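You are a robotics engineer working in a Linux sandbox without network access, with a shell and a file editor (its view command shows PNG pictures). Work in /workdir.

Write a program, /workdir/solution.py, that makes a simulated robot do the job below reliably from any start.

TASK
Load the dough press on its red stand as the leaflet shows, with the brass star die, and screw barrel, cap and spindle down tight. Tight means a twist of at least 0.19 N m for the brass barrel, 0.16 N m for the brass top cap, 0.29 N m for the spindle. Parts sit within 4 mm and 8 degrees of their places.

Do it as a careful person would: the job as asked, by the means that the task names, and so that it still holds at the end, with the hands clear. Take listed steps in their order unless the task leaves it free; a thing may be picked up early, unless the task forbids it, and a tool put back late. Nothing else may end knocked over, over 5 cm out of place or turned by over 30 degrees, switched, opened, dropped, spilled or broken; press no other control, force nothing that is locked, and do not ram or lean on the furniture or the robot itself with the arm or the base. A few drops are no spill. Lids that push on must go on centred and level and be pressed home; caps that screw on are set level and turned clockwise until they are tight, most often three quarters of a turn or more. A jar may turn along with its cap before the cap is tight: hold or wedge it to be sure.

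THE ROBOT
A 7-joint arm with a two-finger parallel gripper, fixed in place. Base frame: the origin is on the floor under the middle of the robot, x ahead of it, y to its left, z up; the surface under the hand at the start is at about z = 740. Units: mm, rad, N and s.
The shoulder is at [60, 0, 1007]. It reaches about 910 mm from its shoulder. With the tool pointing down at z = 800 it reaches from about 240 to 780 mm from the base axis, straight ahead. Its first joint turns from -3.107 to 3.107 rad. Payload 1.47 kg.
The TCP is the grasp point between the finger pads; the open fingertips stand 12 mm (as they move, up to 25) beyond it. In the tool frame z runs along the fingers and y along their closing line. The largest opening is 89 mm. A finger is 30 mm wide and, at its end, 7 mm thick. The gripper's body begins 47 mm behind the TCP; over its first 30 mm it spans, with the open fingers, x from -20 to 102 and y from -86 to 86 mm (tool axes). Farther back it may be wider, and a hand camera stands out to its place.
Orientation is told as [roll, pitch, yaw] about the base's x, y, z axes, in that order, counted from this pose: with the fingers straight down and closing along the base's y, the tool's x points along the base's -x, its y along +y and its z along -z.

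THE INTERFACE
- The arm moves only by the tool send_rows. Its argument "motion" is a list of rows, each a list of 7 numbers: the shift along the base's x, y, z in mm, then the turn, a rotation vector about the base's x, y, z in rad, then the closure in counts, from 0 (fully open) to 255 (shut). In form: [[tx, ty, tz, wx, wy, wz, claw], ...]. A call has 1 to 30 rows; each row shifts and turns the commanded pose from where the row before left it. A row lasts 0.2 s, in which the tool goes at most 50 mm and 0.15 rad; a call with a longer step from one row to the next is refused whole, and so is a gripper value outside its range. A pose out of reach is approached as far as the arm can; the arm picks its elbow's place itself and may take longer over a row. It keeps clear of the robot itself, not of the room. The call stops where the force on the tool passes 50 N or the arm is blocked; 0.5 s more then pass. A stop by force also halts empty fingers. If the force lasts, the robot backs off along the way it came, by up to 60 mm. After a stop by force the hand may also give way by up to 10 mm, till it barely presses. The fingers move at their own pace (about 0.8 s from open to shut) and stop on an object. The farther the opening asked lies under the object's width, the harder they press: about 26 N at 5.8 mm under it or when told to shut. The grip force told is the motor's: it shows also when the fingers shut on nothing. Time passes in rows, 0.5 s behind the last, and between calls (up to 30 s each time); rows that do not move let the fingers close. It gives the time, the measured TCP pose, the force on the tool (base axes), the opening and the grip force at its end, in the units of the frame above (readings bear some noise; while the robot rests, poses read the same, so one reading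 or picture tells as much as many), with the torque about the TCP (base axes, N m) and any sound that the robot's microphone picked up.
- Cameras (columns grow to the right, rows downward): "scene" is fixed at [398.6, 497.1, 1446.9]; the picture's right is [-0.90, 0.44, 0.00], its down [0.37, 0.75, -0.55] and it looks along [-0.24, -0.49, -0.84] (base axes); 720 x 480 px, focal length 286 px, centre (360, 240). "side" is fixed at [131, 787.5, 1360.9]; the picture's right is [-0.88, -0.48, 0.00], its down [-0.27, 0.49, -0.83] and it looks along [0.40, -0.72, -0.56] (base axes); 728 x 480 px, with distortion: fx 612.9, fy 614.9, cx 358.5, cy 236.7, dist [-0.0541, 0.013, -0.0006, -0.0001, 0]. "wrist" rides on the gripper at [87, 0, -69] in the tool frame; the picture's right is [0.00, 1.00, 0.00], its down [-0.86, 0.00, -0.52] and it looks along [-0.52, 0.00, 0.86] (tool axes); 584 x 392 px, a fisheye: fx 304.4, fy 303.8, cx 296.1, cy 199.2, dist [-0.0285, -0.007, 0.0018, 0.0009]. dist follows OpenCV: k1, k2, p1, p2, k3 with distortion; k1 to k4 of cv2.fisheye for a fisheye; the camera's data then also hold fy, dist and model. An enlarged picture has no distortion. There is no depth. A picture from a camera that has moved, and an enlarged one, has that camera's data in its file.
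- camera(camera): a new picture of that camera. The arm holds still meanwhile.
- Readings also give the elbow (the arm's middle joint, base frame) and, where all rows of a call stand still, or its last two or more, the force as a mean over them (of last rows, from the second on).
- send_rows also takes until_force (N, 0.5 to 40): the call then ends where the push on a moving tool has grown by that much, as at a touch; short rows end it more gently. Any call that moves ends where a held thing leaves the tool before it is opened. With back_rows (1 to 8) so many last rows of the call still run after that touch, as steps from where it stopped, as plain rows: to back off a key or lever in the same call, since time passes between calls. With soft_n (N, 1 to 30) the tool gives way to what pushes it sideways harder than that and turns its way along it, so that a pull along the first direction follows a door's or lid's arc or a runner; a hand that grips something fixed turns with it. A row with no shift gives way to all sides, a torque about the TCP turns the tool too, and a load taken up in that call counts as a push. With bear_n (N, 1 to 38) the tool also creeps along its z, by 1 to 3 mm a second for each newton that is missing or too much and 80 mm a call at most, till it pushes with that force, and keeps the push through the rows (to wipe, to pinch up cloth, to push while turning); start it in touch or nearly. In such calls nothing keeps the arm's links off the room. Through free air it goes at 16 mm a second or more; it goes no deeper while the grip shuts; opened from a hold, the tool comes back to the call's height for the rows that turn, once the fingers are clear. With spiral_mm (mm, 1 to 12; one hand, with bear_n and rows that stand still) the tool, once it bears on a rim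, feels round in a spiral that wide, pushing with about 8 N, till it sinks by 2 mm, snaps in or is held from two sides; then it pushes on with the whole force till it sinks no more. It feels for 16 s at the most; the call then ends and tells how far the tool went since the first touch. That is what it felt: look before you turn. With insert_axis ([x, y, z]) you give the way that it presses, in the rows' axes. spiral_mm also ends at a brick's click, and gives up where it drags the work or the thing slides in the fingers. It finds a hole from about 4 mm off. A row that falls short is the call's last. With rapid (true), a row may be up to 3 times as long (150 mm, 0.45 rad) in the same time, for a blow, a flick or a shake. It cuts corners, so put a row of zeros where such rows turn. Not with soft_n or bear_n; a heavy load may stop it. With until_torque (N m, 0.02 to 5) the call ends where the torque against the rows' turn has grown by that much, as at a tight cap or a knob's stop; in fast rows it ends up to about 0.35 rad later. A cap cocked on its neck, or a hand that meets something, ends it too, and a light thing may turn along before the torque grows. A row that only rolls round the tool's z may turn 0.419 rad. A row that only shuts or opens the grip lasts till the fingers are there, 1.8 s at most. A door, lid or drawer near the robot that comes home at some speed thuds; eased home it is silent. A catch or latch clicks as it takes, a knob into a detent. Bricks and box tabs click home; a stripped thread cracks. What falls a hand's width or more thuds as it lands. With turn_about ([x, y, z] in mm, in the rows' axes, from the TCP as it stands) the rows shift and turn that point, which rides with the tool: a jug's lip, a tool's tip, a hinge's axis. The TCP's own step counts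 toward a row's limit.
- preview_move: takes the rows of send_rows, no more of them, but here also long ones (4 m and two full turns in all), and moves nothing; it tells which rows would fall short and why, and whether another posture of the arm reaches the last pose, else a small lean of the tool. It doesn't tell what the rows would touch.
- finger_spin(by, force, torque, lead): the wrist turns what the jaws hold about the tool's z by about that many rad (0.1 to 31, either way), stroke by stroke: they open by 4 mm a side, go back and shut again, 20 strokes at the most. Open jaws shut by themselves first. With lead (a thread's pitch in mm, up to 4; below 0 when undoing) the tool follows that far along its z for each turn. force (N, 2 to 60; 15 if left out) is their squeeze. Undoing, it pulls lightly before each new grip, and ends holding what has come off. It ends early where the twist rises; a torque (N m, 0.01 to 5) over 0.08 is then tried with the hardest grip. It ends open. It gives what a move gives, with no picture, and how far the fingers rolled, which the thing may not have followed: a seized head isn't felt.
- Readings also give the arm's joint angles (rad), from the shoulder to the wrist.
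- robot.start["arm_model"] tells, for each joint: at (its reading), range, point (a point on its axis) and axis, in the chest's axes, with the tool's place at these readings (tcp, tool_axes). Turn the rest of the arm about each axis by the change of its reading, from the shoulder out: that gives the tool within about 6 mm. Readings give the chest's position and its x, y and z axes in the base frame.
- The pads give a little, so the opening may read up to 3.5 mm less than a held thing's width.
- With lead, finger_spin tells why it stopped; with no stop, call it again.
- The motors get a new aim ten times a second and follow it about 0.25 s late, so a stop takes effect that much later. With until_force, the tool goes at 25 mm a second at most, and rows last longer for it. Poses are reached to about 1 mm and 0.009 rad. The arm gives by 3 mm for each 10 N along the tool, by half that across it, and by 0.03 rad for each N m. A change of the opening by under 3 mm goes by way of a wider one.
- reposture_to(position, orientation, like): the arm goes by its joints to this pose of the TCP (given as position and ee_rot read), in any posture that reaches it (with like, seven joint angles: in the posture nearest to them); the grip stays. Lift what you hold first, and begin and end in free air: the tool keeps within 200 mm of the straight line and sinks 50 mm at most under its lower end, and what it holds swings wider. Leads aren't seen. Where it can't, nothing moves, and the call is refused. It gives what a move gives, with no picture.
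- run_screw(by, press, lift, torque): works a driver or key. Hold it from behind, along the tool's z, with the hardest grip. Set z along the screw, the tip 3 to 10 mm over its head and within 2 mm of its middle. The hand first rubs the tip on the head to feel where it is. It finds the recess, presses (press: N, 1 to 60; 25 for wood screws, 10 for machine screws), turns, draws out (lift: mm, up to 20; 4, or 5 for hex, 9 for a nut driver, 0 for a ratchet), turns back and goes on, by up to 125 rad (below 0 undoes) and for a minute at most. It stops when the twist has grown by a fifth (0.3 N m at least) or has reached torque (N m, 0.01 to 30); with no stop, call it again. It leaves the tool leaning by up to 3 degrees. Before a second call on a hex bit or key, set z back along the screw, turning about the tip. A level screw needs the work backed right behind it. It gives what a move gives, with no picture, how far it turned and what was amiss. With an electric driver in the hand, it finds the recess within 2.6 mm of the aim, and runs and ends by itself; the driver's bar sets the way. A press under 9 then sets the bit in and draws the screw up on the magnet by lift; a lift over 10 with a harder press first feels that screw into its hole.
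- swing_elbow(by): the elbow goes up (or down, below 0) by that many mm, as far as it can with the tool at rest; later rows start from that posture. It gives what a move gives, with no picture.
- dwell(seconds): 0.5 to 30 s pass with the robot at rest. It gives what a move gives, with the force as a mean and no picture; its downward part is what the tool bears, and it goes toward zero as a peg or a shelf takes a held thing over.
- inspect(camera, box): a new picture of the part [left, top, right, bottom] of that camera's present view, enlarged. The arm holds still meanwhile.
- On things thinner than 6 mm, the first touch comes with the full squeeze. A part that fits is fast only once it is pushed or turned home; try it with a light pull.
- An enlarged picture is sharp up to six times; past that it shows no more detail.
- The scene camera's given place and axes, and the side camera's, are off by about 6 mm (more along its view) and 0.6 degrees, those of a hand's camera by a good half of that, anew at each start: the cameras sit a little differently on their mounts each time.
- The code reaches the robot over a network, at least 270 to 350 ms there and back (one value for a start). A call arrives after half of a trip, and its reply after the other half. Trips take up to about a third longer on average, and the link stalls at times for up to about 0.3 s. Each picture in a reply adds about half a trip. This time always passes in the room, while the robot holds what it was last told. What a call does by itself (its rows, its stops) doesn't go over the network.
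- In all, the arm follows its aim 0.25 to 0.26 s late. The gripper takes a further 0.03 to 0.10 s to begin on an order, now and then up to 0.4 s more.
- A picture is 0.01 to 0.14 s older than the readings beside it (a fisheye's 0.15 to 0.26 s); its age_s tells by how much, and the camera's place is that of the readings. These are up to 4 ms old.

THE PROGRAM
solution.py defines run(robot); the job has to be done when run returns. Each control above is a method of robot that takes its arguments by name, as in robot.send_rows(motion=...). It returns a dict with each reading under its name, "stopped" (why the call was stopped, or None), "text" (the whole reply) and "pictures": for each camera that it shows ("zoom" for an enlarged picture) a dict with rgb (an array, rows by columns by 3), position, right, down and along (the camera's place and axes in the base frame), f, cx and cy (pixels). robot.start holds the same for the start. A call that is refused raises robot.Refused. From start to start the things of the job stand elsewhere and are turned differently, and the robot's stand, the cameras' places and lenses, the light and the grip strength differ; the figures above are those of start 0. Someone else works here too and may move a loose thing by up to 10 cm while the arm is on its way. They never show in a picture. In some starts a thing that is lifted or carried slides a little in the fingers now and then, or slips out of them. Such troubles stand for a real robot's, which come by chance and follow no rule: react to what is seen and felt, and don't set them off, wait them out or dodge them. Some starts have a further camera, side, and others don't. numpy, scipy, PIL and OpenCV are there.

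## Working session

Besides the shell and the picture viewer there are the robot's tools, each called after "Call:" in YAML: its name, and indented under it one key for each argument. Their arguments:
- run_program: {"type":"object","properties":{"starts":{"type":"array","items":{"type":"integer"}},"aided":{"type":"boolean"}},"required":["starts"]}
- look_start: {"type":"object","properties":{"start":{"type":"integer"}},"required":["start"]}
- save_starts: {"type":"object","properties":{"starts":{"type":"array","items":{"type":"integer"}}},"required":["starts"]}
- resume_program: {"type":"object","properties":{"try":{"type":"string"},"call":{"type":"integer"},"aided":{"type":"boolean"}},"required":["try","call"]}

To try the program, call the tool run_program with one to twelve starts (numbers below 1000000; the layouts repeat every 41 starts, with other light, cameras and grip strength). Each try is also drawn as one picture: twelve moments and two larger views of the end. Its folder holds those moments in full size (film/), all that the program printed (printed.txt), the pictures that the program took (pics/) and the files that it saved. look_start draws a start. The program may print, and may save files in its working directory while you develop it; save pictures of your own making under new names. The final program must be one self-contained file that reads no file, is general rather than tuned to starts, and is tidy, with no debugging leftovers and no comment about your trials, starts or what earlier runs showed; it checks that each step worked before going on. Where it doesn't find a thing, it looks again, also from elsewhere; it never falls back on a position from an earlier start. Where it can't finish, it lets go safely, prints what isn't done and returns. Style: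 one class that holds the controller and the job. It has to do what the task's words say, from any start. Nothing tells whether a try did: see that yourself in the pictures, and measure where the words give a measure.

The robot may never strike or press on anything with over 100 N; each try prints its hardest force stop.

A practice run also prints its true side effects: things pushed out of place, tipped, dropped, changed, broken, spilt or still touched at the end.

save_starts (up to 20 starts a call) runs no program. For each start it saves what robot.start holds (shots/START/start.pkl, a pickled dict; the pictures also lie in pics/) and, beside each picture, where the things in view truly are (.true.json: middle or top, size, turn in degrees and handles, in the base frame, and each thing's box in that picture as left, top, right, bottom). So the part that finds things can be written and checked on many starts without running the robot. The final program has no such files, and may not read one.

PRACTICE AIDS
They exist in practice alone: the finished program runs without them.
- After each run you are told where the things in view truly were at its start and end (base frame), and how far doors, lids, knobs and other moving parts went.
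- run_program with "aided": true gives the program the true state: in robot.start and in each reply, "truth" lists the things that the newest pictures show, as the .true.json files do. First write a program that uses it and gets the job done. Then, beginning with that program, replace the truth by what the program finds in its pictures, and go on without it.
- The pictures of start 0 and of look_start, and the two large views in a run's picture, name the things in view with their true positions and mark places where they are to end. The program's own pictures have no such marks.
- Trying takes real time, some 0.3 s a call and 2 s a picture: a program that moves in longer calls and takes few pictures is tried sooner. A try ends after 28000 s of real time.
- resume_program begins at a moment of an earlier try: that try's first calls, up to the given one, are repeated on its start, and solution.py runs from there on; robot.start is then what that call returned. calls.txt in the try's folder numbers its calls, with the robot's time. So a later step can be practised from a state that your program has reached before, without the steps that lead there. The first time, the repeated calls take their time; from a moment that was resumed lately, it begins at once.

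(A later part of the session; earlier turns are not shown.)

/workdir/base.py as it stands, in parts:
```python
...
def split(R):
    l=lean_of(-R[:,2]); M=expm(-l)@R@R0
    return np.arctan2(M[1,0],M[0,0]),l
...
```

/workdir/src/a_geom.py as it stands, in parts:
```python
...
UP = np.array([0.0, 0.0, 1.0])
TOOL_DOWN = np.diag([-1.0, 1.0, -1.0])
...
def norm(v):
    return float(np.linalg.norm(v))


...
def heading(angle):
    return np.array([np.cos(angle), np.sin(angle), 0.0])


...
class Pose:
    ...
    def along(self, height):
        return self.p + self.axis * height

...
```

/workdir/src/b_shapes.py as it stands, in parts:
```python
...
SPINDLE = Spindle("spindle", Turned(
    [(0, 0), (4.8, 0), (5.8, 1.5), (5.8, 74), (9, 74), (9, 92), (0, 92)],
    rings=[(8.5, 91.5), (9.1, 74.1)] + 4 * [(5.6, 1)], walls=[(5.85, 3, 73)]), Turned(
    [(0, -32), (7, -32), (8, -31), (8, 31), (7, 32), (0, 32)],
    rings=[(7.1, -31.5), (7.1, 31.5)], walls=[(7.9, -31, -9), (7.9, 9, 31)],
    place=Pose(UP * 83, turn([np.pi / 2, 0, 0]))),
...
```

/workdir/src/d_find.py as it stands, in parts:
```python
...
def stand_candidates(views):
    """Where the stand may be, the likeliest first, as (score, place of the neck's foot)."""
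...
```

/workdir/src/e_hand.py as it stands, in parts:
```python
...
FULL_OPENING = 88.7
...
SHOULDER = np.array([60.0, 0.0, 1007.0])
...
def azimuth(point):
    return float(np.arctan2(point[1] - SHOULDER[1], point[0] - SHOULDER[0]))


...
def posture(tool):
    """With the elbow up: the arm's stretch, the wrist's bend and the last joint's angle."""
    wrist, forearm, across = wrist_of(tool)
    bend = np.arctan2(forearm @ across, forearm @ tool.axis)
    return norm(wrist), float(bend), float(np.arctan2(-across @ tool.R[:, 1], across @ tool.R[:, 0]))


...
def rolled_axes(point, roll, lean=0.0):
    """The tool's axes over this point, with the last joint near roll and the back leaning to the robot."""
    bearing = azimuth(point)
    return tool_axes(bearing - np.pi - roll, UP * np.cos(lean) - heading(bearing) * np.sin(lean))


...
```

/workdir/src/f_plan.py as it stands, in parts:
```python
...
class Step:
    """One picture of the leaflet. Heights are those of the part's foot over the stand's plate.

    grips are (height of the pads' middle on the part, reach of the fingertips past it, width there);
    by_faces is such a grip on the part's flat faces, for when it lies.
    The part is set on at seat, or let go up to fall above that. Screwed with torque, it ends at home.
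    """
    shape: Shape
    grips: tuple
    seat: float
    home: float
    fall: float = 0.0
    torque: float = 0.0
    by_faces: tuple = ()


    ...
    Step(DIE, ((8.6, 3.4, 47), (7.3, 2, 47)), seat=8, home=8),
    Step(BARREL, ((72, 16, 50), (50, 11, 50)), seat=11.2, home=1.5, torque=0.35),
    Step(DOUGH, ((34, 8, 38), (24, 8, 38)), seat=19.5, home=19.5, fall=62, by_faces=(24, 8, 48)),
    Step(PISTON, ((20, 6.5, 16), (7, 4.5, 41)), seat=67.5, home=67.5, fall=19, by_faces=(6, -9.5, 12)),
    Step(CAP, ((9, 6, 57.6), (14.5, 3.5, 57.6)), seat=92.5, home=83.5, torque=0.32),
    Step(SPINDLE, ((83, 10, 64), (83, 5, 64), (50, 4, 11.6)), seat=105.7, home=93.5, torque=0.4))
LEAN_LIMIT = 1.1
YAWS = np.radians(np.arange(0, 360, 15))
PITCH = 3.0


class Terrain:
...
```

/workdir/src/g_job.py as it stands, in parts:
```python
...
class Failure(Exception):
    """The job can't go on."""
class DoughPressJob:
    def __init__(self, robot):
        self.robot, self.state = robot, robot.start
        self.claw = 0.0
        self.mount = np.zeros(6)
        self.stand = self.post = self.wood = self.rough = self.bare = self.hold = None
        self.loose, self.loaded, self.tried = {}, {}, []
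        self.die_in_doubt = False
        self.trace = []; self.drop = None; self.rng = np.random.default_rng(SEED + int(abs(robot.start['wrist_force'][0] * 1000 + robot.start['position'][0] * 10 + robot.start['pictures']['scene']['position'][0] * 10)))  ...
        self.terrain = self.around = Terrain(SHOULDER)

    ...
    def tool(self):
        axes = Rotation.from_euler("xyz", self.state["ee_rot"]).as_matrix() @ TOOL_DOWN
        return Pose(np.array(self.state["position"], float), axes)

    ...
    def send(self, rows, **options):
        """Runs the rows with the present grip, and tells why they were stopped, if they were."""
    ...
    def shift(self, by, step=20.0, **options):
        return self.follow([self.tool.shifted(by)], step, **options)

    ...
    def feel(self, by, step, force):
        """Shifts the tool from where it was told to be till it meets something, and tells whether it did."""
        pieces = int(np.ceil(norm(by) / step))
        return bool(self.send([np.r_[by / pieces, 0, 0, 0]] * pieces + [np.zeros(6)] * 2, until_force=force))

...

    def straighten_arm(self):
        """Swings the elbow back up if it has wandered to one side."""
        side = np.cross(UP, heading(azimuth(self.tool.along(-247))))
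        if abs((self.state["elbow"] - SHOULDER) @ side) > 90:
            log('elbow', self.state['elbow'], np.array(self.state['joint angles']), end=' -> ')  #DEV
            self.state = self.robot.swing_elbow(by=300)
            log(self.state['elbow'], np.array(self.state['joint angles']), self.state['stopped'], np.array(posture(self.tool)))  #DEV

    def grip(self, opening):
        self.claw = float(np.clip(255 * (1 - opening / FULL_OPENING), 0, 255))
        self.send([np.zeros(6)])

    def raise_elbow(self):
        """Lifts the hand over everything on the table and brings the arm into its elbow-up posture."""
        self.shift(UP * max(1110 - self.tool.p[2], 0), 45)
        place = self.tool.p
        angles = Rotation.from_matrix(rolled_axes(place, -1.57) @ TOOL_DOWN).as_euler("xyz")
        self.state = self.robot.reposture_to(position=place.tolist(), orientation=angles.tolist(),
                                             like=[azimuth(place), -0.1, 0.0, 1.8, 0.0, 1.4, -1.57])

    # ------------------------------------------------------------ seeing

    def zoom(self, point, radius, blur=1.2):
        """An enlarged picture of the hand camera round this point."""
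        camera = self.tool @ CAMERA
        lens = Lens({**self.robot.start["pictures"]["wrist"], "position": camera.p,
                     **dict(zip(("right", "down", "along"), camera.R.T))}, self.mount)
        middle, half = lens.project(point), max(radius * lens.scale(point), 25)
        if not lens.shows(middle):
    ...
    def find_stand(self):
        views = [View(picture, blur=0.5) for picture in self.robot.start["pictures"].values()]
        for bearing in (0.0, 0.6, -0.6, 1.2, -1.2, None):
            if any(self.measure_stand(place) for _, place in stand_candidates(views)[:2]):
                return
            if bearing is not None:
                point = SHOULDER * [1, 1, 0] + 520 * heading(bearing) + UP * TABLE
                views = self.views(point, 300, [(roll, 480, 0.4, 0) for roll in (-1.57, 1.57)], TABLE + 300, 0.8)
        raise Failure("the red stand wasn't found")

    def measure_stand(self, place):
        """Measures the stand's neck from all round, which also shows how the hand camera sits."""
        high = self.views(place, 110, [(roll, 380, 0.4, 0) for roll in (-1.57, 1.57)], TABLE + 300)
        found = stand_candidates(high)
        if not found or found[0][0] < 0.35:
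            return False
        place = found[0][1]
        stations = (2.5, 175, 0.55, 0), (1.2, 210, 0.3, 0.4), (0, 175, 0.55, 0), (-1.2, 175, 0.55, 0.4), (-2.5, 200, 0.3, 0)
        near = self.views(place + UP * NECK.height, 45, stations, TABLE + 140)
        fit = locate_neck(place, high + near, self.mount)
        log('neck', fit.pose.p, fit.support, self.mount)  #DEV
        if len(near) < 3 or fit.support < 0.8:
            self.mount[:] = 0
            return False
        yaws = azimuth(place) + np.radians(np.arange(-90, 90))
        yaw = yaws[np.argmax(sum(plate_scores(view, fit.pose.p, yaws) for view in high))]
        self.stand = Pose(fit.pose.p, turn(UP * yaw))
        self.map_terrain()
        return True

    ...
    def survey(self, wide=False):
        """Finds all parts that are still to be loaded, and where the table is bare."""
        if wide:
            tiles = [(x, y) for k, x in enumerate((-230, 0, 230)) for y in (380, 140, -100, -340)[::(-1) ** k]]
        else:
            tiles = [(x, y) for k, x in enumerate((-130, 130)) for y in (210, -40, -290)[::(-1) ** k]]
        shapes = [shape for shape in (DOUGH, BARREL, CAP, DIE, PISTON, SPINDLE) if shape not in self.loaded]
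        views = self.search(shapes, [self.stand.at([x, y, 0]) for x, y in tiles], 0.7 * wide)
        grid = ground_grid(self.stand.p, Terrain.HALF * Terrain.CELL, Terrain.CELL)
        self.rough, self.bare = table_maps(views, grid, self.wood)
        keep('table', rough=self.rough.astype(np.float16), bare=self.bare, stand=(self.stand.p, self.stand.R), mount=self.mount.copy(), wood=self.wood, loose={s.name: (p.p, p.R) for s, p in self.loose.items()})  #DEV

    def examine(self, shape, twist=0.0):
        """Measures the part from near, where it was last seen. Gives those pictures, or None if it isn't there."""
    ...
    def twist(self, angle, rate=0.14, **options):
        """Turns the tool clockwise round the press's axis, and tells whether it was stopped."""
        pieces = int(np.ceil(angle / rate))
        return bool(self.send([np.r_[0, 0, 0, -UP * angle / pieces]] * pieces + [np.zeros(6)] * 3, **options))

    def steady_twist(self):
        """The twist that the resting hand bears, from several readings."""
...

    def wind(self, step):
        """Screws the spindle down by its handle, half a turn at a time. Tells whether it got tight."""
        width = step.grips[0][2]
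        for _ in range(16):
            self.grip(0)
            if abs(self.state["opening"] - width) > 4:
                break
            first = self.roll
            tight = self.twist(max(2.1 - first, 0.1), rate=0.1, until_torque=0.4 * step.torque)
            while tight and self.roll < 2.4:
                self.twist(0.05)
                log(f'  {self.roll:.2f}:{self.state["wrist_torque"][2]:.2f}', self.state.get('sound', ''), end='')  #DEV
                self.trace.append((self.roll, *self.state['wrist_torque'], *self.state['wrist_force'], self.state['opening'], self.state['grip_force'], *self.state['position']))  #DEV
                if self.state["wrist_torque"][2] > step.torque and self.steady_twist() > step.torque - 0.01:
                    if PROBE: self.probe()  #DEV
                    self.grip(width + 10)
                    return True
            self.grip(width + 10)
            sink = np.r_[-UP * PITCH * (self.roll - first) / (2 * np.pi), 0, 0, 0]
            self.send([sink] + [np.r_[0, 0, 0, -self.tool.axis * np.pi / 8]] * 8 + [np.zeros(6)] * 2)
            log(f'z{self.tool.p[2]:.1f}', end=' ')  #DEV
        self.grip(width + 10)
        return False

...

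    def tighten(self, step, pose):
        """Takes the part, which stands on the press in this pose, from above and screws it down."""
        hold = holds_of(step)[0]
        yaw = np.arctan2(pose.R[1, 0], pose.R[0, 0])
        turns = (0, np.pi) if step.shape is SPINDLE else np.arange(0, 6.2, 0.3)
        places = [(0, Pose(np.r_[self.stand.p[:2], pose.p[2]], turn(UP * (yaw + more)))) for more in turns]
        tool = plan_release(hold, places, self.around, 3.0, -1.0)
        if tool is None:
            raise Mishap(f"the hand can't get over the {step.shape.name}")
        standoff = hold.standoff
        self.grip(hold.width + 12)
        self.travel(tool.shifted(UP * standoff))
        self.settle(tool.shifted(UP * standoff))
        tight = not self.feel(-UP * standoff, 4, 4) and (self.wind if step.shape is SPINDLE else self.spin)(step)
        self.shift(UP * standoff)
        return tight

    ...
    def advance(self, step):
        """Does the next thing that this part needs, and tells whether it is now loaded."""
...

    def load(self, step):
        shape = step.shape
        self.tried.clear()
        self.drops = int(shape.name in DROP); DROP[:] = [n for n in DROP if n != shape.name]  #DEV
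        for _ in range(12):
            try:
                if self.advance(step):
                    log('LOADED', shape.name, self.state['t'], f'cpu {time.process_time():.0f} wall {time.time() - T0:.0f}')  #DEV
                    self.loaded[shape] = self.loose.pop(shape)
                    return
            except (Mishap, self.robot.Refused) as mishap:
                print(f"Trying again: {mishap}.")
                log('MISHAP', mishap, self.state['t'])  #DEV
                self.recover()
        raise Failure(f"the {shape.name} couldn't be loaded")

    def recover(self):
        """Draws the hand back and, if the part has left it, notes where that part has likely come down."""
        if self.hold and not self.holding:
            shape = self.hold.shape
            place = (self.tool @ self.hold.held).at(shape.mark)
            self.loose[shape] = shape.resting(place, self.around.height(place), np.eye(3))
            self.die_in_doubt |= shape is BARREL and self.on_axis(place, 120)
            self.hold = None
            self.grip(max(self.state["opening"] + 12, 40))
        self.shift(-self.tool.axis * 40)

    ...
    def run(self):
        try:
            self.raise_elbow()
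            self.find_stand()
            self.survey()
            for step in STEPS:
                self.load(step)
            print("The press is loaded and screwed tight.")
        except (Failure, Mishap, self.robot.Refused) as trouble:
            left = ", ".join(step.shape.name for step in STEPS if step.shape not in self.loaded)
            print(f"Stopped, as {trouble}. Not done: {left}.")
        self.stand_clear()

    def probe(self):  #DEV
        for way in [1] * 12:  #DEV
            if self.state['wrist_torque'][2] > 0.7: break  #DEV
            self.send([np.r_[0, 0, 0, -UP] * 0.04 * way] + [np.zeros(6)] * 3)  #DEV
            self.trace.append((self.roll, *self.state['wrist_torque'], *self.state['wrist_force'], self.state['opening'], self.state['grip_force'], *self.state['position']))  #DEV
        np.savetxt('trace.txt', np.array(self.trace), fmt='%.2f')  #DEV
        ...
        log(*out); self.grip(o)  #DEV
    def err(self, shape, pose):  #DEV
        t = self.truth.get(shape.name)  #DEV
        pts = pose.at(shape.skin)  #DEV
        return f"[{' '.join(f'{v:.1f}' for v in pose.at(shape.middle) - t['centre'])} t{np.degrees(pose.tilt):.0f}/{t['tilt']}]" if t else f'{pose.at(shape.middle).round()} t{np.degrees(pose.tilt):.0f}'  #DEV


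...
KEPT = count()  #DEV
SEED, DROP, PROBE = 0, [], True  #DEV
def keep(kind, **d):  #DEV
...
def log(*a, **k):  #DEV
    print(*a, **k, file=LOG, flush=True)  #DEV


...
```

```bash
cd /workdir; python - <<'P'
import re
def sub(path, a, b):
    t=open(path).read(); assert t.count(a)==1,(path,a,t.count(a)); open(path,'w').write(t.replace(a,b))
def between(path,a,b,new):
    t=open(path).read(); i=t.index(a); j=t.index(b,i); open(path,'w').write(t[:i]+new+t[j:])
g='src/g_job.py'; f='src/f_plan.py'
between(g,'    def straighten_arm(self):','    def grip(self, opening):','''    def straighten_arm(self):
        """Brings the elbow back up if it has wandered to one side."""
        side = np.cross(UP, heading(azimuth(self.tool.along(-247))))
        if abs((self.state["elbow"] - SHOULDER) @ side) > 90:
            log('elbow', self.state['elbow'], np.array(self.state['joint angles']), end=' -> ')  #DEV
            if abs(self.state["joint angles"][2]) > 1.4 and not self.hold:
                self.raise_elbow()
            else:
                self.state = self.robot.swing_elbow(by=300)
            log(self.state['elbow'], np.array(self.state['joint angles']), self.state['stopped'], np.array(posture(self.tool)))  #DEV

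''')
between(g,'        self.shift(UP * max(1110','    # ------------------------------------------------------------ seeing','''        self.shift(UP * max(1110 - self.tool.p[2], 0), 45)
        bearing, away = azimuth(self.tool.p), norm((self.tool.p - SHOULDER)[:2])
        place = SHOULDER * [1, 1, 0] + np.clip(away, 300, 450) * heading(bearing) + UP * 1110
        angles = Rotation.from_matrix(rolled_axes(place, -1.57) @ TOOL_DOWN).as_euler("xyz")
        try:
            self.state = self.robot.reposture_to(position=place.tolist(), orientation=angles.tolist(),
                                                 like=[bearing, -0.1, 0.0, 1.8, 0.0, 1.4, -1.57])
        except self.robot.Refused:
            log('MISHAP reposture refused')  #DEV
            self.state = self.robot.swing_elbow(by=300)

''')
between(g,'    def wind(self, step):','    def tighten(self, step, pose):','''    def roll_by(self, angle):
        pieces = int(abs(angle) / 0.4) + 1
        self.send([np.r_[0, 0, 0, self.tool.axis * angle / pieces]] * pieces + [np.zeros(6)] * 2)

    def draw_tight(self, step):
        """Turns on by small steps till the part bears a firm twist, or the pads slip at well over the one needed."""
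        width, twists = self.state["opening"], [0.0]
        while self.roll < 2.5 and abs(self.state["opening"] - width) < 2:
            self.twist(0.03)
            twists.append(self.state["wrist_torque"][2])
            log(f'  {self.roll:.2f}:{twists[-1]:.2f}', self.state.get('sound', ''), end='')  #DEV
            if twists[-1] > FIRM_TWIST and self.steady_twist() > FIRM_TWIST - 0.03:
                log()  #DEV
                return True
        log()  #DEV
        return np.percentile(twists, 75) > 1.4 * step.torque

    def wind(self, step, width):
        """Screws the spindle down by its handle, half a turn at a time. Tells whether it got tight."""
        for _ in range(16):
            self.grip(0)
            first, held = self.roll, abs(self.state["opening"] - width) < 4
            tight = held and self.twist(max(2.1 - first, 0.1), rate=0.1, until_torque=0.16) and self.draw_tight(step)
            self.grip(width + 10)
            if tight or not held:
                return tight
            self.send([np.r_[-UP * PITCH * (self.roll - first) / (2 * np.pi), 0, 0, 0]])
            self.roll_by(-np.pi)
        return False

    def spin(self, step, width):
        """Screws the barrel or the cap down. Tells whether it got tight."""
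        for _ in range(4):
            self.state = self.robot.finger_spin(by=25, force=20, torque=0.8 * FIRM_TWIST, lead=PITCH)
            self.claw = 255 * (1 - self.state["opening"] / FULL_OPENING)
            log('spin', self.state['fingers rolled'], self.state['stopped'], self.state.get('sound', ''))  #DEV
            if "twist" in (self.state["stopped"] or ""):
                self.roll_by(1.4 - self.roll)
                self.grip(0)
                tight = self.draw_tight(step)
                self.grip(width + 10)
                if tight:
                    return True
        return False

''')
sub(g,'''        tight = not self.feel(-UP * standoff, 4, 4) and (self.wind if step.shape is SPINDLE else self.spin)(step)
''','''        screw = self.wind if step.shape is SPINDLE else self.spin
        tight = not self.feel(-UP * standoff, 4, 4) and screw(step, hold.width)
''')
between(g,'    def probe(self):  #DEV','    def err(self','')
sub(g,"self.trace = []; ","")
sub(g,"SEED, DROP, PROBE = 0, [], True","SEED, DROP = 0, []")
sub(f,'torque=0.35','torque=0.19'); sub(f,'torque=0.32','torque=0.16'); sub(f,'torque=0.4)','torque=0.29)')
sub(f,'PITCH = 3.0\n','PITCH = 3.0\nFIRM_TWIST = 0.41\n')
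sub(f,'Screwed with torque, it ends at home.','It ends at home, screwed with at least torque.')
between(g,'    def load(self, step):','    def recover(self):','''    def persist(self, action, tries):
        """Repeats the action, clearing up after each mishap, till it reports success. Tells whether it did."""
        for _ in range(tries):
            try:
                if action():
                    return True
            except (Mishap, self.robot.Refused) as mishap:
                print(f"Trying again: {mishap}.")
                log('MISHAP', mishap, self.state['t'])  #DEV
                self.recover()
        return False

    def load(self, step):
        shape = step.shape
        self.tried.clear()
        self.drops = int(shape.name in DROP); DROP[:] = [n for n in DROP if n != shape.name]  #DEV
        if not self.persist(lambda: self.advance(step), 20):
            raise Failure(f"the {shape.name} couldn't be loaded")
        log('LOADED', shape.name, self.state['t'], f'cpu {time.process_time():.0f} wall {time.time() - T0:.0f}')  #DEV
        self.loaded[shape] = self.loose.pop(shape)

''')
sub(g,'''            self.find_stand()
            self.survey()
''','''            if not self.persist(self.find_stand, 2):
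                raise Failure("the red stand wasn't found")
            self.persist(self.survey, 3)
''')
sub(g,'''stand_candidates(views)[:2]):
                return
''','''stand_candidates(views)[:2]):
                return True
''')
sub(g,'''        raise Failure("the red stand wasn't found")

    def measure_stand''','''        return False

    def measure_stand''')
sub(g,'''        """Finds all parts that are still to be loaded, and where the table is bare."""''','''        """Looks for all parts that are still to be loaded, and where the table is bare. Tells whether it saw any."""''')
sub(g,'''for s, p in self.loose.items()})  #DEV
''','''for s, p in self.loose.items()})  #DEV
        return bool(self.loose)
''')
P
grep -n "def find_stand" -A12 src/g_job.py; python - <<'P'
import pickle,glob,numpy as np
for f in sorted(glob.glob('/workdir/shots/*/start.pkl')):
    s=pickle.load(open(f,'rb')); p=np.array(s['position']); print(f.split('/')[3],p.round(),round(np.hypot(p[0]-60,p[1])),end=' | ')
P
```

```text
184:    def find_stand(self):
185-        views = [View(picture, blur=0.5) for picture in self.robot.start["pictures"].values()]
186-        for bearing in (0.0, 0.6, -0.6, 1.2, -1.2, None):
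187-            if any(self.measure_stand(place) for _, place in stand_candidates(views)[:2]):
188-                return True
189-            if bearing is not None:
190-                point = SHOULDER * [1, 1, 0] + 520 * heading(bearing) + UP * TABLE
191-                views = self.views(point, 300, [(roll, 480, 0.4, 0) for roll in (-1.57, 1.57)], TABLE + 300, 0.8)
192-        return False
193-
194-    def measure_stand(self, place):
195-        """Measures the stand's neck from all round, which also shows how the hand camera sits."""
196-        high = self.views(place, 110, [(roll, 380, 0.4, 0) for roll in (-1.57, 1.57)], TABLE + 300)
0 [ 431.   17. 1026.] 372 | 1 [ 468.   14. 1019.] 408 | 10 [ 411.  256. 1101.] 435 | 11 [ 223.  400. 1109.] 432 | 12 [ 453.   96. 1052.] 404 | 13 [ 333.  134. 1077.] 304 | 14 [ 311.  368. 1083.] 446 | 15 [ 388.  -57. 1097.] 333 | 16 [ 370.  302. 1106.] 433 | 17 [ 363.  147. 1099.] 336 | 18 [ 357. -156. 1110.] 335 | 19 [  36. -363. 1080.] 364 | 2 [ 458.  274. 1008.] 483 | 20 [ 380.  242. 1089.] 401 | 21 [ 271.  336. 1089.] 397 | 22 [ 438.  -13. 1067.] 379 | 23 [ 425.   33. 1111.] 367 | 24 [ 224.  351. 1028.] 388 | 25 [ 295.  438. 1065.] 497 | 26 [ 319.  392. 1034.] 470 | 27 [ 398.  237. 1087.] 412 | 28 [ 408.  143. 1052.] 377 | 29 [ 437.  -36. 1042.] 379 | 3 [ 344.  161. 1091.] 326 | 30 [  65.  449. 1112.] 449 | 4 [ 412. -183. 1038.] 397 | 5 [ 529.  -73. 1015.] 474 | 6 [ 425.  323. 1022.] 487 | 7 [ 213.  362. 1097.] 392 | 8 [ 328.  421. 1024.] 499 | 9 [ 423.  292. 1092.] 466 | 
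```

```bash
cd /workdir; ls; cat mk.sh; wc -l src/*.py; cat src/g_job.py
```

```text
base.py
col.py
dev.py
he1.npy
lg.sh
log.txt
lst.py
m1.npy
meas.py
mech.py
mech_head.py
mk.sh
mont.py
par.sh
pics
refine.py
runs
sh.sh
shots
solution.py
src
src_bak_0
src_bak_1
start0
state3.pkl
t.py
t10.py
t11.py
t12.py
t2.py
t3.py
t4.py
t5.py
t6.py
t7.py
t8.py
t9.py
v
x_spin.py
zm.py
#!/bin/bash
# ./mk.sh = dev build, ./mk.sh final = stripped build
cd /workdir
if [ "$1" = final ]; then cat src/[a-g]_*.py | grep -v '#DEV' | cat -s > /tmp/s.py; python - <<'P'
import re
t=open('/tmp/s.py').read()
t=re.sub(r'\n\n(?=(class |def |@|# -----))', '\n\n\n', t)
t=re.sub(r'(# -{20,}[^\n]*\n)\n\n', r'\1\n', t)
open('/workdir/solution.py','w').write(t)
P
else cat src/[a-g]_*.py > solution.py; fi
python -c "import solution"; rm -f log.txt; wc -l solution.py
  117 src/a_geom.py
  140 src/b_shapes.py
  218 src/c_view.py
  231 src/d_find.py
  121 src/e_hand.py
  194 src/f_plan.py
  692 src/g_job.py
 1713 total
# ---------------------------------------------------------------- the job

class Mishap(Exception):
    """Something didn't work out, and may be tried again."""


class Failure(Exception):
    """The job can't go on."""


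class DoughPressJob:
    def __init__(self, robot):
        self.robot, self.state = robot, robot.start
        self.claw = 0.0
        self.mount = np.zeros(6)
        self.stand = self.post = self.wood = self.rough = self.bare = self.hold = None
        self.loose, self.loaded, self.tried = {}, {}, []
        self.die_in_doubt = False
        self.drop = None; self.rng = np.random.default_rng(SEED + int(abs(robot.start['wrist_force'][0] * 1000 + robot.start['position'][0] * 10 + robot.start['pictures']['scene']['position'][0] * 10)))  #DEV
        self.terrain = self.around = Terrain(SHOULDER)

    # ------------------------------------------------------------ moving

    @property
    def tool(self):
        axes = Rotation.from_euler("xyz", self.state["ee_rot"]).as_matrix() @ TOOL_DOWN
        return Pose(np.array(self.state["position"], float), axes)

    @property
    def roll(self):
        return self.state["joint angles"][6]

    @property
    def holding(self):
        return self.hold is not None and abs(self.state["opening"] + 1 - self.hold.width) < 4

    def check_hold(self):
        if self.hold and not self.holding:
            raise Mishap(f"the {self.hold.shape.name} slipped out")

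    def send(self, rows, **options):
        """Runs the rows with the present grip, and tells why they were stopped, if they were."""
        for first in range(0, len(rows), 30):
            motion = [[*map(float, row), self.claw] for row in rows[first:first + 30]]
            if self.drop is not None and len(rows) > 8:  #DEV
                for k, row in enumerate(motion):  #DEV
                    if first + k >= self.drop * (len(rows) - 3): row[6] = self.claw = 255 * (1 - (self.hold.width + 12) / FULL_OPENING)  #DEV
            self.state = self.robot.send_rows(motion=motion, **options)
            if self.state.get('sound'): log('SOUND', self.state['sound'], self.state['t'])  #DEV
            if self.state["stopped"] and (not options or 'left' in self.state['stopped'] or 'blocked' in self.state['stopped']): log('STOP', self.state['stopped'], self.state['t'], self.state['position'], self.state['wrist_force'])  #DEV
            if self.state["stopped"]:
                return self.state["stopped"]
        return None

    def follow(self, poses, step=40.0, rest=2, **options):
        rows, last = [], self.tool
        for pose in poses:
            shift, spin = pose.p - last.p, turn_vector(pose.R @ last.R.T)
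            pieces = max(1, int(np.ceil(max(norm(shift) / step, norm(spin) / 0.145))))
            rows += [np.r_[shift, spin] / pieces] * pieces
            last = pose
        return self.send(rows + [np.zeros(6)] * rest, **options)

    def shift(self, by, step=20.0, **options):
        return self.follow([self.tool.shifted(by)], step, **options)

    def settle(self, goal):
        """Makes up for what the arm is off, by less each time, as each move ends with some scatter."""
        self.follow([goal], 10)
        for share in (1 / 2, 1 / 3):
            miss = np.r_[goal.p - self.tool.p, turn_vector(goal.R @ self.tool.R.T)]
            self.send([share * miss] + [np.zeros(6)] * 2)

    def feel(self, by, step, force):
        """Shifts the tool from where it was told to be till it meets something, and tells whether it did."""
        pieces = int(np.ceil(norm(by) / step))
        return bool(self.send([np.r_[by / pieces, 0, 0, 0]] * pieces + [np.zeros(6)] * 2, until_force=force))

    def travel(self, goal):
        """Goes to the goal by the lowest way on which the hand and its load clear everything."""
        self.straighten_arm()
        body, load = hand_skin(round(self.state["opening"])), self.hold
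        if load:
            body = np.vstack([body, load.held.at(load.shape.skin)])
        path = sweep(self.tool, goal, 30 if load else 45, self.roll)
        if norm(goal.p - self.tool.p) > 12 or len(path) > 2:
            needs = [max(10 - self.terrain.gap(pose.at(body), 16), -arm_gap(self.terrain, pose),
                         TABLE + 50 - pose.at(body)[:, 2].min(), 0) for pose in path]
            path = [pose.shifted(UP * need) for pose, need in zip(path, ndimage.maximum_filter1d(needs, 3))]
        stop = self.follow([*path, goal], 30 if load else 48)
        self.drop = None  #DEV
        self.check_hold()
        if stop or norm(self.tool.p - goal.p) > 10:
            raise Mishap(f"the arm didn't get there ({stop or 'out of reach'})")

    def straighten_arm(self):
        """Brings the elbow back up if it has wandered to one side."""
        side = np.cross(UP, heading(azimuth(self.tool.along(-247))))
        if abs((self.state["elbow"] - SHOULDER) @ side) > 90:
            log('elbow', self.state['elbow'], np.array(self.state['joint angles']), end=' -> ')  #DEV
            if abs(self.state["joint angles"][2]) > 1.4 and not self.hold:
                self.raise_elbow()
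            else:
                self.state = self.robot.swing_elbow(by=300)
            log(self.state['elbow'], np.array(self.state['joint angles']), self.state['stopped'], np.array(posture(self.tool)))  #DEV

    def grip(self, opening):
        self.claw = float(np.clip(255 * (1 - opening / FULL_OPENING), 0, 255))
        self.send([np.zeros(6)])

    def raise_elbow(self):
        """Lifts the hand over everything on the table and brings the arm into its elbow-up posture."""
        self.shift(UP * max(1110 - self.tool.p[2], 0), 45)
        bearing, away = azimuth(self.tool.p), norm((self.tool.p - SHOULDER)[:2])
        place = SHOULDER * [1, 1, 0] + np.clip(away, 300, 450) * heading(bearing) + UP * 1110
        angles = Rotation.from_matrix(rolled_axes(place, -1.57) @ TOOL_DOWN).as_euler("xyz")
        try:
            self.state = self.robot.reposture_to(position=place.tolist(), orientation=angles.tolist(),
                                                 like=[bearing, -0.1, 0.0, 1.8, 0.0, 1.4, -1.57])
        except self.robot.Refused:
            log('MISHAP reposture refused')  #DEV
            self.state = self.robot.swing_elbow(by=300)

    # ------------------------------------------------------------ seeing

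    def zoom(self, point, radius, blur=1.2):
        """An enlarged picture of the hand camera round this point."""
        camera = self.tool @ CAMERA
        lens = Lens({**self.robot.start["pictures"]["wrist"], "position": camera.p,
                     **dict(zip(("right", "down", "along"), camera.R.T))}, self.mount)
        middle, half = lens.project(point), max(radius * lens.scale(point), 25)
        if not lens.shows(middle):
            raise Mishap("the camera doesn't point at the work")
        box = np.r_[np.maximum(middle - half, 0), np.minimum(middle + half, lens.size)]
        reply = self.robot.inspect(camera="wrist", box=[int(edge) for edge in box])
        self.truth = {t['name']: t for t in reply.get('truth', [])}  #DEV
        self.pic = reply["pictures"]["zoom"]  #DEV
        return View(reply["pictures"]["zoom"], self.mount, blur)

    def views(self, point, radius, stations, floor, blur=1.2):
        """Pictures of the point from those stations (roll, distance, slant, lean) that the arm reaches."""
        views = []
        for roll, distance, slant, lean in stations:
            pose = viewing_pose(point, roll, distance, slant, floor, lean)
            if pose:
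                self.travel(pose)
                views.append(self.zoom(point, radius, blur))
        return views

    def close_views(self, point, radius, slant=0.45, twist=0.0):
        """Two near pictures of the point from either side."""
        near = np.sign(self.roll) or 1
        around = ground_grid(point, 70, 5)
        floor = np.clip(self.terrain.height(around).max() + 20, TABLE + 115, TABLE + 280)
        return self.views(point, radius, [(side * 1.4 + twist, 190, slant, 0) for side in (near, -near)], floor)

    def hidden(self):
        """A test for the points that the fingers, as they stand now, or other things hide from an eye."""
        tool, fingers, terrain = self.tool, hand_boxes(self.state["opening"])[:3], self.around

        def test(points, eye):
            covered = terrain.hides(points, eye)
            if norm(eye - tool.at(CAMERA.p)) < 15:
                sight = points[:, None] + unit(eye - points)[:, None] * np.arange(0.0, 70.0, 3.0)[:, None]
                covered |= in_boxes(fingers, tool.local(sight), 1.0).any(1)
            return covered
        return test

    def on_axis(self, point, within):
        return norm((point - self.stand.p)[:2]) < within

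    def map_terrain(self, shape=None):
        """Maps what is known to stand on the table: all of it, and what there is around this part."""
        clouds = [pose.at(other.skin) for other, pose in (self.loose | self.loaded).items() if other is not shape]
        if self.post:
            clouds.append(self.post.at(POST.skin(3.0)))
        own, foot = [], 120.0
        if shape in self.loose:
            own = [self.loose[shape].at(shape.skin)]
            foot = max(foot, self.stand.local(own[0])[:, 0].max() + 10)
        self.around = Terrain(self.stand.p).adding(self.stand.at(STAND_SKIN), self.stand.at(leaflet_slope(foot)), *clouds)
        self.terrain = self.around.adding(*own)

    def find_stand(self):
        views = [View(picture, blur=0.5) for picture in self.robot.start["pictures"].values()]
        for bearing in (0.0, 0.6, -0.6, 1.2, -1.2, None):
            if any(self.measure_stand(place) for _, place in stand_candidates(views)[:2]):
                return True
            if bearing is not None:
                point = SHOULDER * [1, 1, 0] + 520 * heading(bearing) + UP * TABLE
                views = self.views(point, 300, [(roll, 480, 0.4, 0) for roll in (-1.57, 1.57)], TABLE + 300, 0.8)
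        return False

    def measure_stand(self, place):
        """Measures the stand's neck from all round, which also shows how the hand camera sits."""
        high = self.views(place, 110, [(roll, 380, 0.4, 0) for roll in (-1.57, 1.57)], TABLE + 300)
        found = stand_candidates(high)
        if not found or found[0][0] < 0.35:
            return False
        place = found[0][1]
        stations = (2.5, 175, 0.55, 0), (1.2, 210, 0.3, 0.4), (0, 175, 0.55, 0), (-1.2, 175, 0.55, 0.4), (-2.5, 200, 0.3, 0)
        near = self.views(place + UP * NECK.height, 45, stations, TABLE + 140)
        fit = locate_neck(place, high + near, self.mount)
        log('neck', fit.pose.p, fit.support, self.mount)  #DEV
        if len(near) < 3 or fit.support < 0.8:
            self.mount[:] = 0
            return False
        yaws = azimuth(place) + np.radians(np.arange(-90, 90))
        yaw = yaws[np.argmax(sum(plate_scores(view, fit.pose.p, yaws) for view in high))]
        self.stand = Pose(fit.pose.p, turn(UP * yaw))
        self.map_terrain()
        return True

    def search(self, shapes, tiles, twist=0.0):
        """Looks down on the tiles from both sides, notes where these parts lie, and gives the pictures."""
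        views = []
        for roll, order in ((twist - 1.57, tiles), (twist + 1.57, tiles[::-1])):
            for tile in order:
                views += self.views(np.r_[tile[:2], TABLE + 12], 170, [(roll, 430, 0.37, 0)], TABLE + 290, 0.8)
        if self.wood is None:
            self.wood = wood_hue(views)
        known = [self.stand.at(NECK.skin)] + [pose.at(shape.skin) for shape, pose in self.loaded.items()]
        table = ground_grid(np.mean(tiles, axis=0), np.ptp(tiles, axis=0).max() / 2 + 260, 3)
        plate = ground_grid(self.stand.p, 60, 3)
        for shape in shapes:
            spots = [(place, TABLE) for place in colour_spots(shape, views, self.wood, table, TABLE, known)[:8]]
            spots += [(place, PLATE_TOP) for place in colour_spots(shape, views, self.wood, plate, PLATE_TOP, known)[:1]]
            self.loose.pop(shape, None)
            if pose := best_sighting(shape, views, self.wood, spots):
                self.note(shape, pose)
                known.append(pose.at(shape.skin))
        return views

    def note(self, shape, pose):
        self.loose[shape] = pose
        if shape is SPINDLE and shape.in_post(pose):
            self.post = pose

    def survey(self, wide=False):
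        """Looks for all parts that are still to be loaded, and where the table is bare. Tells whether it saw any."""
        if wide:
            tiles = [(x, y) for k, x in enumerate((-230, 0, 230)) for y in (380, 140, -100, -340)[::(-1) ** k]]
        else:
            tiles = [(x, y) for k, x in enumerate((-130, 130)) for y in (210, -40, -290)[::(-1) ** k]]
        shapes = [shape for shape in (DOUGH, BARREL, CAP, DIE, PISTON, SPINDLE) if shape not in self.loaded]
        views = self.search(shapes, [self.stand.at([x, y, 0]) for x, y in tiles], 0.7 * wide)
        grid = ground_grid(self.stand.p, Terrain.HALF * Terrain.CELL, Terrain.CELL)
        self.rough, self.bare = table_maps(views, grid, self.wood)
        keep('table', rough=self.rough.astype(np.float16), bare=self.bare, stand=(self.stand.p, self.stand.R), mount=self.mount.copy(), wood=self.wood, loose={s.name: (p.p, p.R) for s, p in self.loose.items()})  #DEV
        return bool(self.loose)

    def examine(self, shape, twist=0.0):
        """Measures the part from near, where it was last seen. Gives those pictures, or None if it isn't there."""
        self.map_terrain(shape)
        last = self.loose[shape]
        place = last.at(shape.mark)
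        views = self.close_views(last.at(shape.middle), shape.reach + 22, twist=twist)
        if len(views) < 2:
            return None
        hidden, lowest = self.hidden(), last.at(shape.skin)[:, 2].min()
        fit = identify(shape, place, views, TABLE if lowest < TABLE + 30 else lowest - 9, hidden, [last])
        share = colour_share(shape, fit.pose, views, self.wood, hidden)
< truncated lines 324-459 >
            return None
        seen = Pose(fit.pose.p, turn(swing(thought.axis, fit.pose.axis)) @ thought.R)
        self.hold = replace(self.hold, held=tool.inverse() @ seen)
        return norm(seen.p - thought.p)

    def carry(self, plan, clearance, exact=True):
        """Brings the part over the place that plan gives for the present hold, and gives the pose for letting go."""
        for _ in range(4):
            release = plan(self.hold)
            if release is None:
                return None
            place = release @ self.hold.held
            self.travel(release.shifted(UP * clearance(place)))
            moved = self.measure_held()
            if moved is None and exact:
                raise Mishap(f"the {self.hold.shape.name} can't be made out in the fingers")
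            if moved is None or (moved < 3 and plan(self.hold)):
                release = place @ self.hold.held.inverse()
                self.settle(release.shifted(UP * clearance(place)))
                return release
        raise Mishap(f"the {self.hold.shape.name} keeps sliding in the fingers")

    def let_go(self):
        """Opens the fingers and draws them back till they are clear of the part."""
        hold, self.hold = self.hold, None
        self.loose[hold.shape] = self.tool @ hold.held
        self.grip(hold.width + 8)
        self.shift(-self.tool.axis * hold.standoff)
        self.map_terrain(hold.shape)

    def lower(self, release, beyond, short):
        """Lowers the held part till it rests, feeling round if it stops short. Gives how high it stays."""
        self.feel(-UP * (self.tool.p[2] - release.p[2] + beyond), 2, 5)
        log('set on', f'short {self.tool.p[2] - release.p[2]:.1f}', (self.tool @ self.hold.held).p - self.stand.p, bool(self.state['stopped']), self.state['wrist_force'], self.state['opening'])  #DEV
        if self.holding and self.tool.p[2] - release.p[2] > short:
            self.send([np.zeros(6)] * 2, bear_n=5, spiral_mm=3, insert_axis=[0, 0, -1])
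            log('spiral', f'short {self.tool.p[2] - release.p[2]:.1f}', (self.tool @ self.hold.held).p - self.stand.p, self.state['stopped'])  #DEV
        self.check_hold()
        return self.tool.p[2] - release.p[2]

    def set_down(self):
        """Sets the held part on a bare patch of the table, or the spindle into its post, upright if it can be."""
        shape = self.hold.shape
        spot = self.bare_spot(shape)
        for tilt in shape.stable:
            in_post = shape is SPINDLE and not tilt
            release = self.carry(lambda hold: self.rest_for(hold, spot, tilt), lambda place: 65 if in_post else 25, False)
            if release:
                log('set down', shape.name, tilt, f'lean {lean_of(release):.2f}', np.array(posture(release)), spot)  #DEV
                if self.lower(release, 4, 15 if in_post else np.inf) > 15 and in_post:
                    raise Mishap("the spindle doesn't go into its post")
                return self.let_go()
        raise Mishap(f"the {shape.name} can't be set down")

    def set_on(self, step):
        """Lowers the held part onto or into the press and lets it go, if that works with this hold."""
        hover = self.around.height(self.stand.p, 26) + 14 + 0.2 * step.shape.height
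        shape = step.shape  #DEV
        if self.drops and self.seat_for(step, self.hold): self.drops -= 1; self.drop = self.rng.uniform(0.5, 1.0); log('INJECT', shape.name, f'{self.drop:.2f}', self.state['t'])  #DEV
        for _ in range(3):
            release = self.carry(lambda hold: self.seat_for(step, hold), lambda place: hover - place.p[2])
            if release is None:
                return
            above = self.tool
            down = self.lower(release, 0, 5) < 5 if step.fall else self.lower(release, 4, 1.8) < 3
            if down and (step.shape is not SPINDLE or self.start_thread()):
                return self.let_go()
            if self.feel(UP * (above.p[2] - self.tool.p[2]), 5, 14) and self.state["wrist_force"][2] < -6:
                self.feel(-UP * 4, 2, 25)
                return self.let_go()

    # ------------------------------------------------------------ screwing

    def twist(self, angle, rate=0.14, **options):
        """Turns the tool clockwise round the press's axis, and tells whether it was stopped."""
        pieces = int(np.ceil(angle / rate))
        return bool(self.send([np.r_[0, 0, 0, -UP * angle / pieces]] * pieces + [np.zeros(6)] * 3, **options))

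    def steady_twist(self):
        """The twist that the resting hand bears, from several readings."""
        readings = []
        for _ in range(5):
            self.send([np.zeros(6)])
            readings.append(self.state["wrist_torque"][2])
        log(' steady', readings, end='')  #DEV
        return float(np.mean(readings))

    def start_thread(self):
        """Turns the held spindle into the cap, and tries with a light pull whether the thread has taken it."""
        pinch = (self.tool @ self.hold.held).along(self.hold.height)
        angle = free_turn(self.tool, pinch, 4.5)
        self.twist(max(angle, 0.3), bear_n=3, insert_axis=[0, 0, -1], turn_about=(pinch - self.tool.p).tolist())
        low = self.tool.p[2]
        for _ in range(6):
            self.send([np.r_[UP, 0, 0, 0]] * 2 + [np.zeros(6)] * 3)
            log('thread', angle, f'rise {self.tool.p[2] - low:.1f}', self.state['mean force'], (self.tool @ self.hold.held).p - self.stand.p, self.roll)  #DEV
            self.check_hold()
            if self.tool.p[2] > low + 2.5:
                return False
            if self.state["mean force"][2] < -3.5:
                break
        self.send([np.r_[-UP, 0, 0, 0]] * 2)
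        return True

    def roll_by(self, angle):
        pieces = int(abs(angle) / 0.4) + 1
        self.send([np.r_[0, 0, 0, self.tool.axis * angle / pieces]] * pieces + [np.zeros(6)] * 2)

    def draw_tight(self, step):
        """Turns on by small steps till the part bears a firm twist, or the pads slip at well over the one needed."""
        width, twists = self.state["opening"], [0.0]
        while self.roll < 2.5 and abs(self.state["opening"] - width) < 2:
            self.twist(0.03)
            twists.append(self.state["wrist_torque"][2])
            log(f'  {self.roll:.2f}:{twists[-1]:.2f}', self.state.get('sound', ''), end='')  #DEV
            if twists[-1] > FIRM_TWIST and self.steady_twist() > FIRM_TWIST - 0.03:
                log()  #DEV
                return True
        log()  #DEV
        return np.percentile(twists, 75) > 1.4 * step.torque

    def wind(self, step, width):
        """Screws the spindle down by its handle, half a turn at a time. Tells whether it got tight."""
        for _ in range(16):
            self.grip(0)
            first, held = self.roll, abs(self.state["opening"] - width) < 4
            tight = held and self.twist(max(2.1 - first, 0.1), rate=0.1, until_torque=0.16) and self.draw_tight(step)
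            self.grip(width + 10)
            if tight or not held:
                return tight
            self.send([np.r_[-UP * PITCH * (self.roll - first) / (2 * np.pi), 0, 0, 0]])
            self.roll_by(-np.pi)
        return False

    def spin(self, step, width):
        """Screws the barrel or the cap down. Tells whether it got tight."""
        for _ in range(4):
            self.state = self.robot.finger_spin(by=25, force=20, torque=0.8 * FIRM_TWIST, lead=PITCH)
            self.claw = 255 * (1 - self.state["opening"] / FULL_OPENING)
            log('spin', self.state['fingers rolled'], self.state['stopped'], self.state.get('sound', ''))  #DEV
            if "twist" in (self.state["stopped"] or ""):
                self.roll_by(1.4 - self.roll)
                self.grip(0)
                tight = self.draw_tight(step)
                self.grip(width + 10)
                if tight:
                    return True
        return False

    def tighten(self, step, pose):
        """Takes the part, which stands on the press in this pose, from above and screws it down."""
        hold = holds_of(step)[0]
        yaw = np.arctan2(pose.R[1, 0], pose.R[0, 0])
        turns = (0, np.pi) if step.shape is SPINDLE else np.arange(0, 6.2, 0.3)
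        places = [(0, Pose(np.r_[self.stand.p[:2], pose.p[2]], turn(UP * (yaw + more)))) for more in turns]
        tool = plan_release(hold, places, self.around, 3.0, -1.0)
        if tool is None:
            raise Mishap(f"the hand can't get over the {step.shape.name}")
        standoff = hold.standoff
        self.grip(hold.width + 12)
        self.travel(tool.shifted(UP * standoff))
        self.settle(tool.shifted(UP * standoff))
        screw = self.wind if step.shape is SPINDLE else self.spin
        tight = not self.feel(-UP * standoff, 4, 4) and screw(step, hold.width)
        self.shift(UP * standoff)
        return tight

    # ------------------------------------------------------------ the steps

    def on_press(self, step):
        """The part's pose, if the pictures show it standing upright on the press's axis."""
        shape = step.shape
        self.map_terrain(shape)
        home = upright(self.stand.along(step.home))
        guesses = [home.turned(UP * yaw, home.p) for yaw in (np.arange(0, np.pi, 0.1) if shape is SPINDLE else [0])]
        for twist in (0.0, -0.8):
            views = self.close_views(home.along(shape.height), shape.radius + 16, 0.25 if step.fall else 0.45, twist)
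            if len(views) < 2:
                continue
            hidden = self.hidden()
            rises = range(-4, round(step.seat - step.home) + 6)
            fits = [fit_outline(shape, guess, views, hidden=hidden) for guess in search_outline(shape, guesses, views, 3, rises, 2, hidden)]
            fit = max(fits, key=lambda fit: fit.support)
            share = colour_share(shape, fit.pose, views, self.wood, hidden)
            off = fit.pose.at(shape.middle) - home.at(shape.middle)
            if step.torque: log('TRUTH', {k: (v['centre'], v.get('turn'), v.get('yaw')) for k, v in self.truth.items() if k in [s.shape.name for s in STEPS]})  #DEV
            log('on press', shape.name, off, f'tilt {np.degrees(fit.pose.tilt):.1f} sup {fit.support:.2f} col {share:.2f}', self.err(shape, fit.pose))  #DEV
            if (fit.support > (0.5 if share > 0.4 else 0.75) and fit.pose.tilt < (0.2 if step.fall else 0.07)
                    and norm(off[:2]) < (4.5 if step.fall else 2.5) and -4.5 < off[2] < step.seat - step.home + 3.5):
                self.loose[shape] = fit.pose
                return fit.pose
        return None

    def advance(self, step):
        """Does the next thing that this part needs, and tells whether it is now loaded."""
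        shape = step.shape
        if self.holding:
            self.set_down()
        near = shape in self.loose and self.on_axis(self.loose[shape].at(shape.middle), 25)
        if not (near and (pose := self.on_press(step))):
            views = self.locate(shape)
            if self.die_in_doubt and not self.on_axis(self.loose[shape].at(shape.middle), 90):
                self.die_in_doubt = False
                self.loose[DIE] = self.loaded.pop(DIE)
                self.load(STEPS[0])
            else:
                self.pick(step, views)
                if not self.die_in_doubt:
                    self.set_on(step)
            return False
        self.die_in_doubt = False
        if not step.torque:
            return True
        if not self.tighten(step, pose):
            raise Mishap(f"the {shape.name} didn't get tight")
        pose = self.on_press(step)
        if pose is None or pose.p[2] > self.stand.p[2] + step.home + 3.5:
            raise Mishap(f"the {shape.name} isn't screwed home")
        return True

    def persist(self, action, tries):
        """Repeats the action, clearing up after each mishap, till it reports success. Tells whether it did."""
        for _ in range(tries):
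            try:
                if action():
                    return True
            except (Mishap, self.robot.Refused) as mishap:
                print(f"Trying again: {mishap}.")
                log('MISHAP', mishap, self.state['t'])  #DEV
                self.recover()
        return False

    def load(self, step):
        shape = step.shape
        self.tried.clear()
        self.drops = int(shape.name in DROP); DROP[:] = [n for n in DROP if n != shape.name]  #DEV
        if not self.persist(lambda: self.advance(step), 20):
            raise Failure(f"the {shape.name} couldn't be loaded")
        log('LOADED', shape.name, self.state['t'], f'cpu {time.process_time():.0f} wall {time.time() - T0:.0f}')  #DEV
        self.loaded[shape] = self.loose.pop(shape)

    def recover(self):
        """Draws the hand back and, if the part has left it, notes where that part has likely come down."""
        if self.hold and not self.holding:
            shape = self.hold.shape
            place = (self.tool @ self.hold.held).at(shape.mark)
            self.loose[shape] = shape.resting(place, self.around.height(place), np.eye(3))
            self.die_in_doubt |= shape is BARREL and self.on_axis(place, 120)
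            self.hold = None
            self.grip(max(self.state["opening"] + 12, 40))
        self.shift(-self.tool.axis * 40)

    def stand_clear(self):
        """Puts down whatever the hand still holds, and lifts the hand off the work."""
        if self.holding:
            try:
                self.set_down()
            except Mishap:
                self.feel(UP * (TABLE - self.tool.p[2]), 4, 4)
                self.let_go()
        self.shift(UP * max(TABLE + 260 - self.tool.p[2], 0), 45)

    def run(self):
        try:
            self.raise_elbow()
            if not self.persist(self.find_stand, 2):
                raise Failure("the red stand wasn't found")
            self.persist(self.survey, 3)
            for step in STEPS:
                self.load(step)
            print("The press is loaded and screwed tight.")
        except (Failure, Mishap, self.robot.Refused) as trouble:
            left = ", ".join(step.shape.name for step in STEPS if step.shape not in self.loaded)
            print(f"Stopped, as {trouble}. Not done: {left}.")
        self.stand_clear()

    def err(self, shape, pose):  #DEV
        t = self.truth.get(shape.name)  #DEV
        pts = pose.at(shape.skin)  #DEV
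        return f"[{' '.join(f'{v:.1f}' for v in pose.at(shape.middle) - t['centre'])} t{np.degrees(pose.tilt):.0f}/{t['tilt']}]" if t else f'{pose.at(shape.middle).round()} t{np.degrees(pose.tilt):.0f}'  #DEV


import time; T0 = time.time(); LOG = open('log.txt', 'w')  #DEV
KEPT = count()  #DEV
SEED, DROP = 0, []  #DEV
def keep(kind, **d):  #DEV
    import pickle; pickle.dump(d, open(f'{kind}_{next(KEPT):03}.pkl', 'wb'))  #DEV
def log(*a, **k):  #DEV
    print(*a, **k, file=LOG, flush=True)  #DEV


def run(robot):
    np.set_printoptions(suppress=True, precision=2, linewidth=200)  #DEV
    DoughPressJob(robot).run()
```

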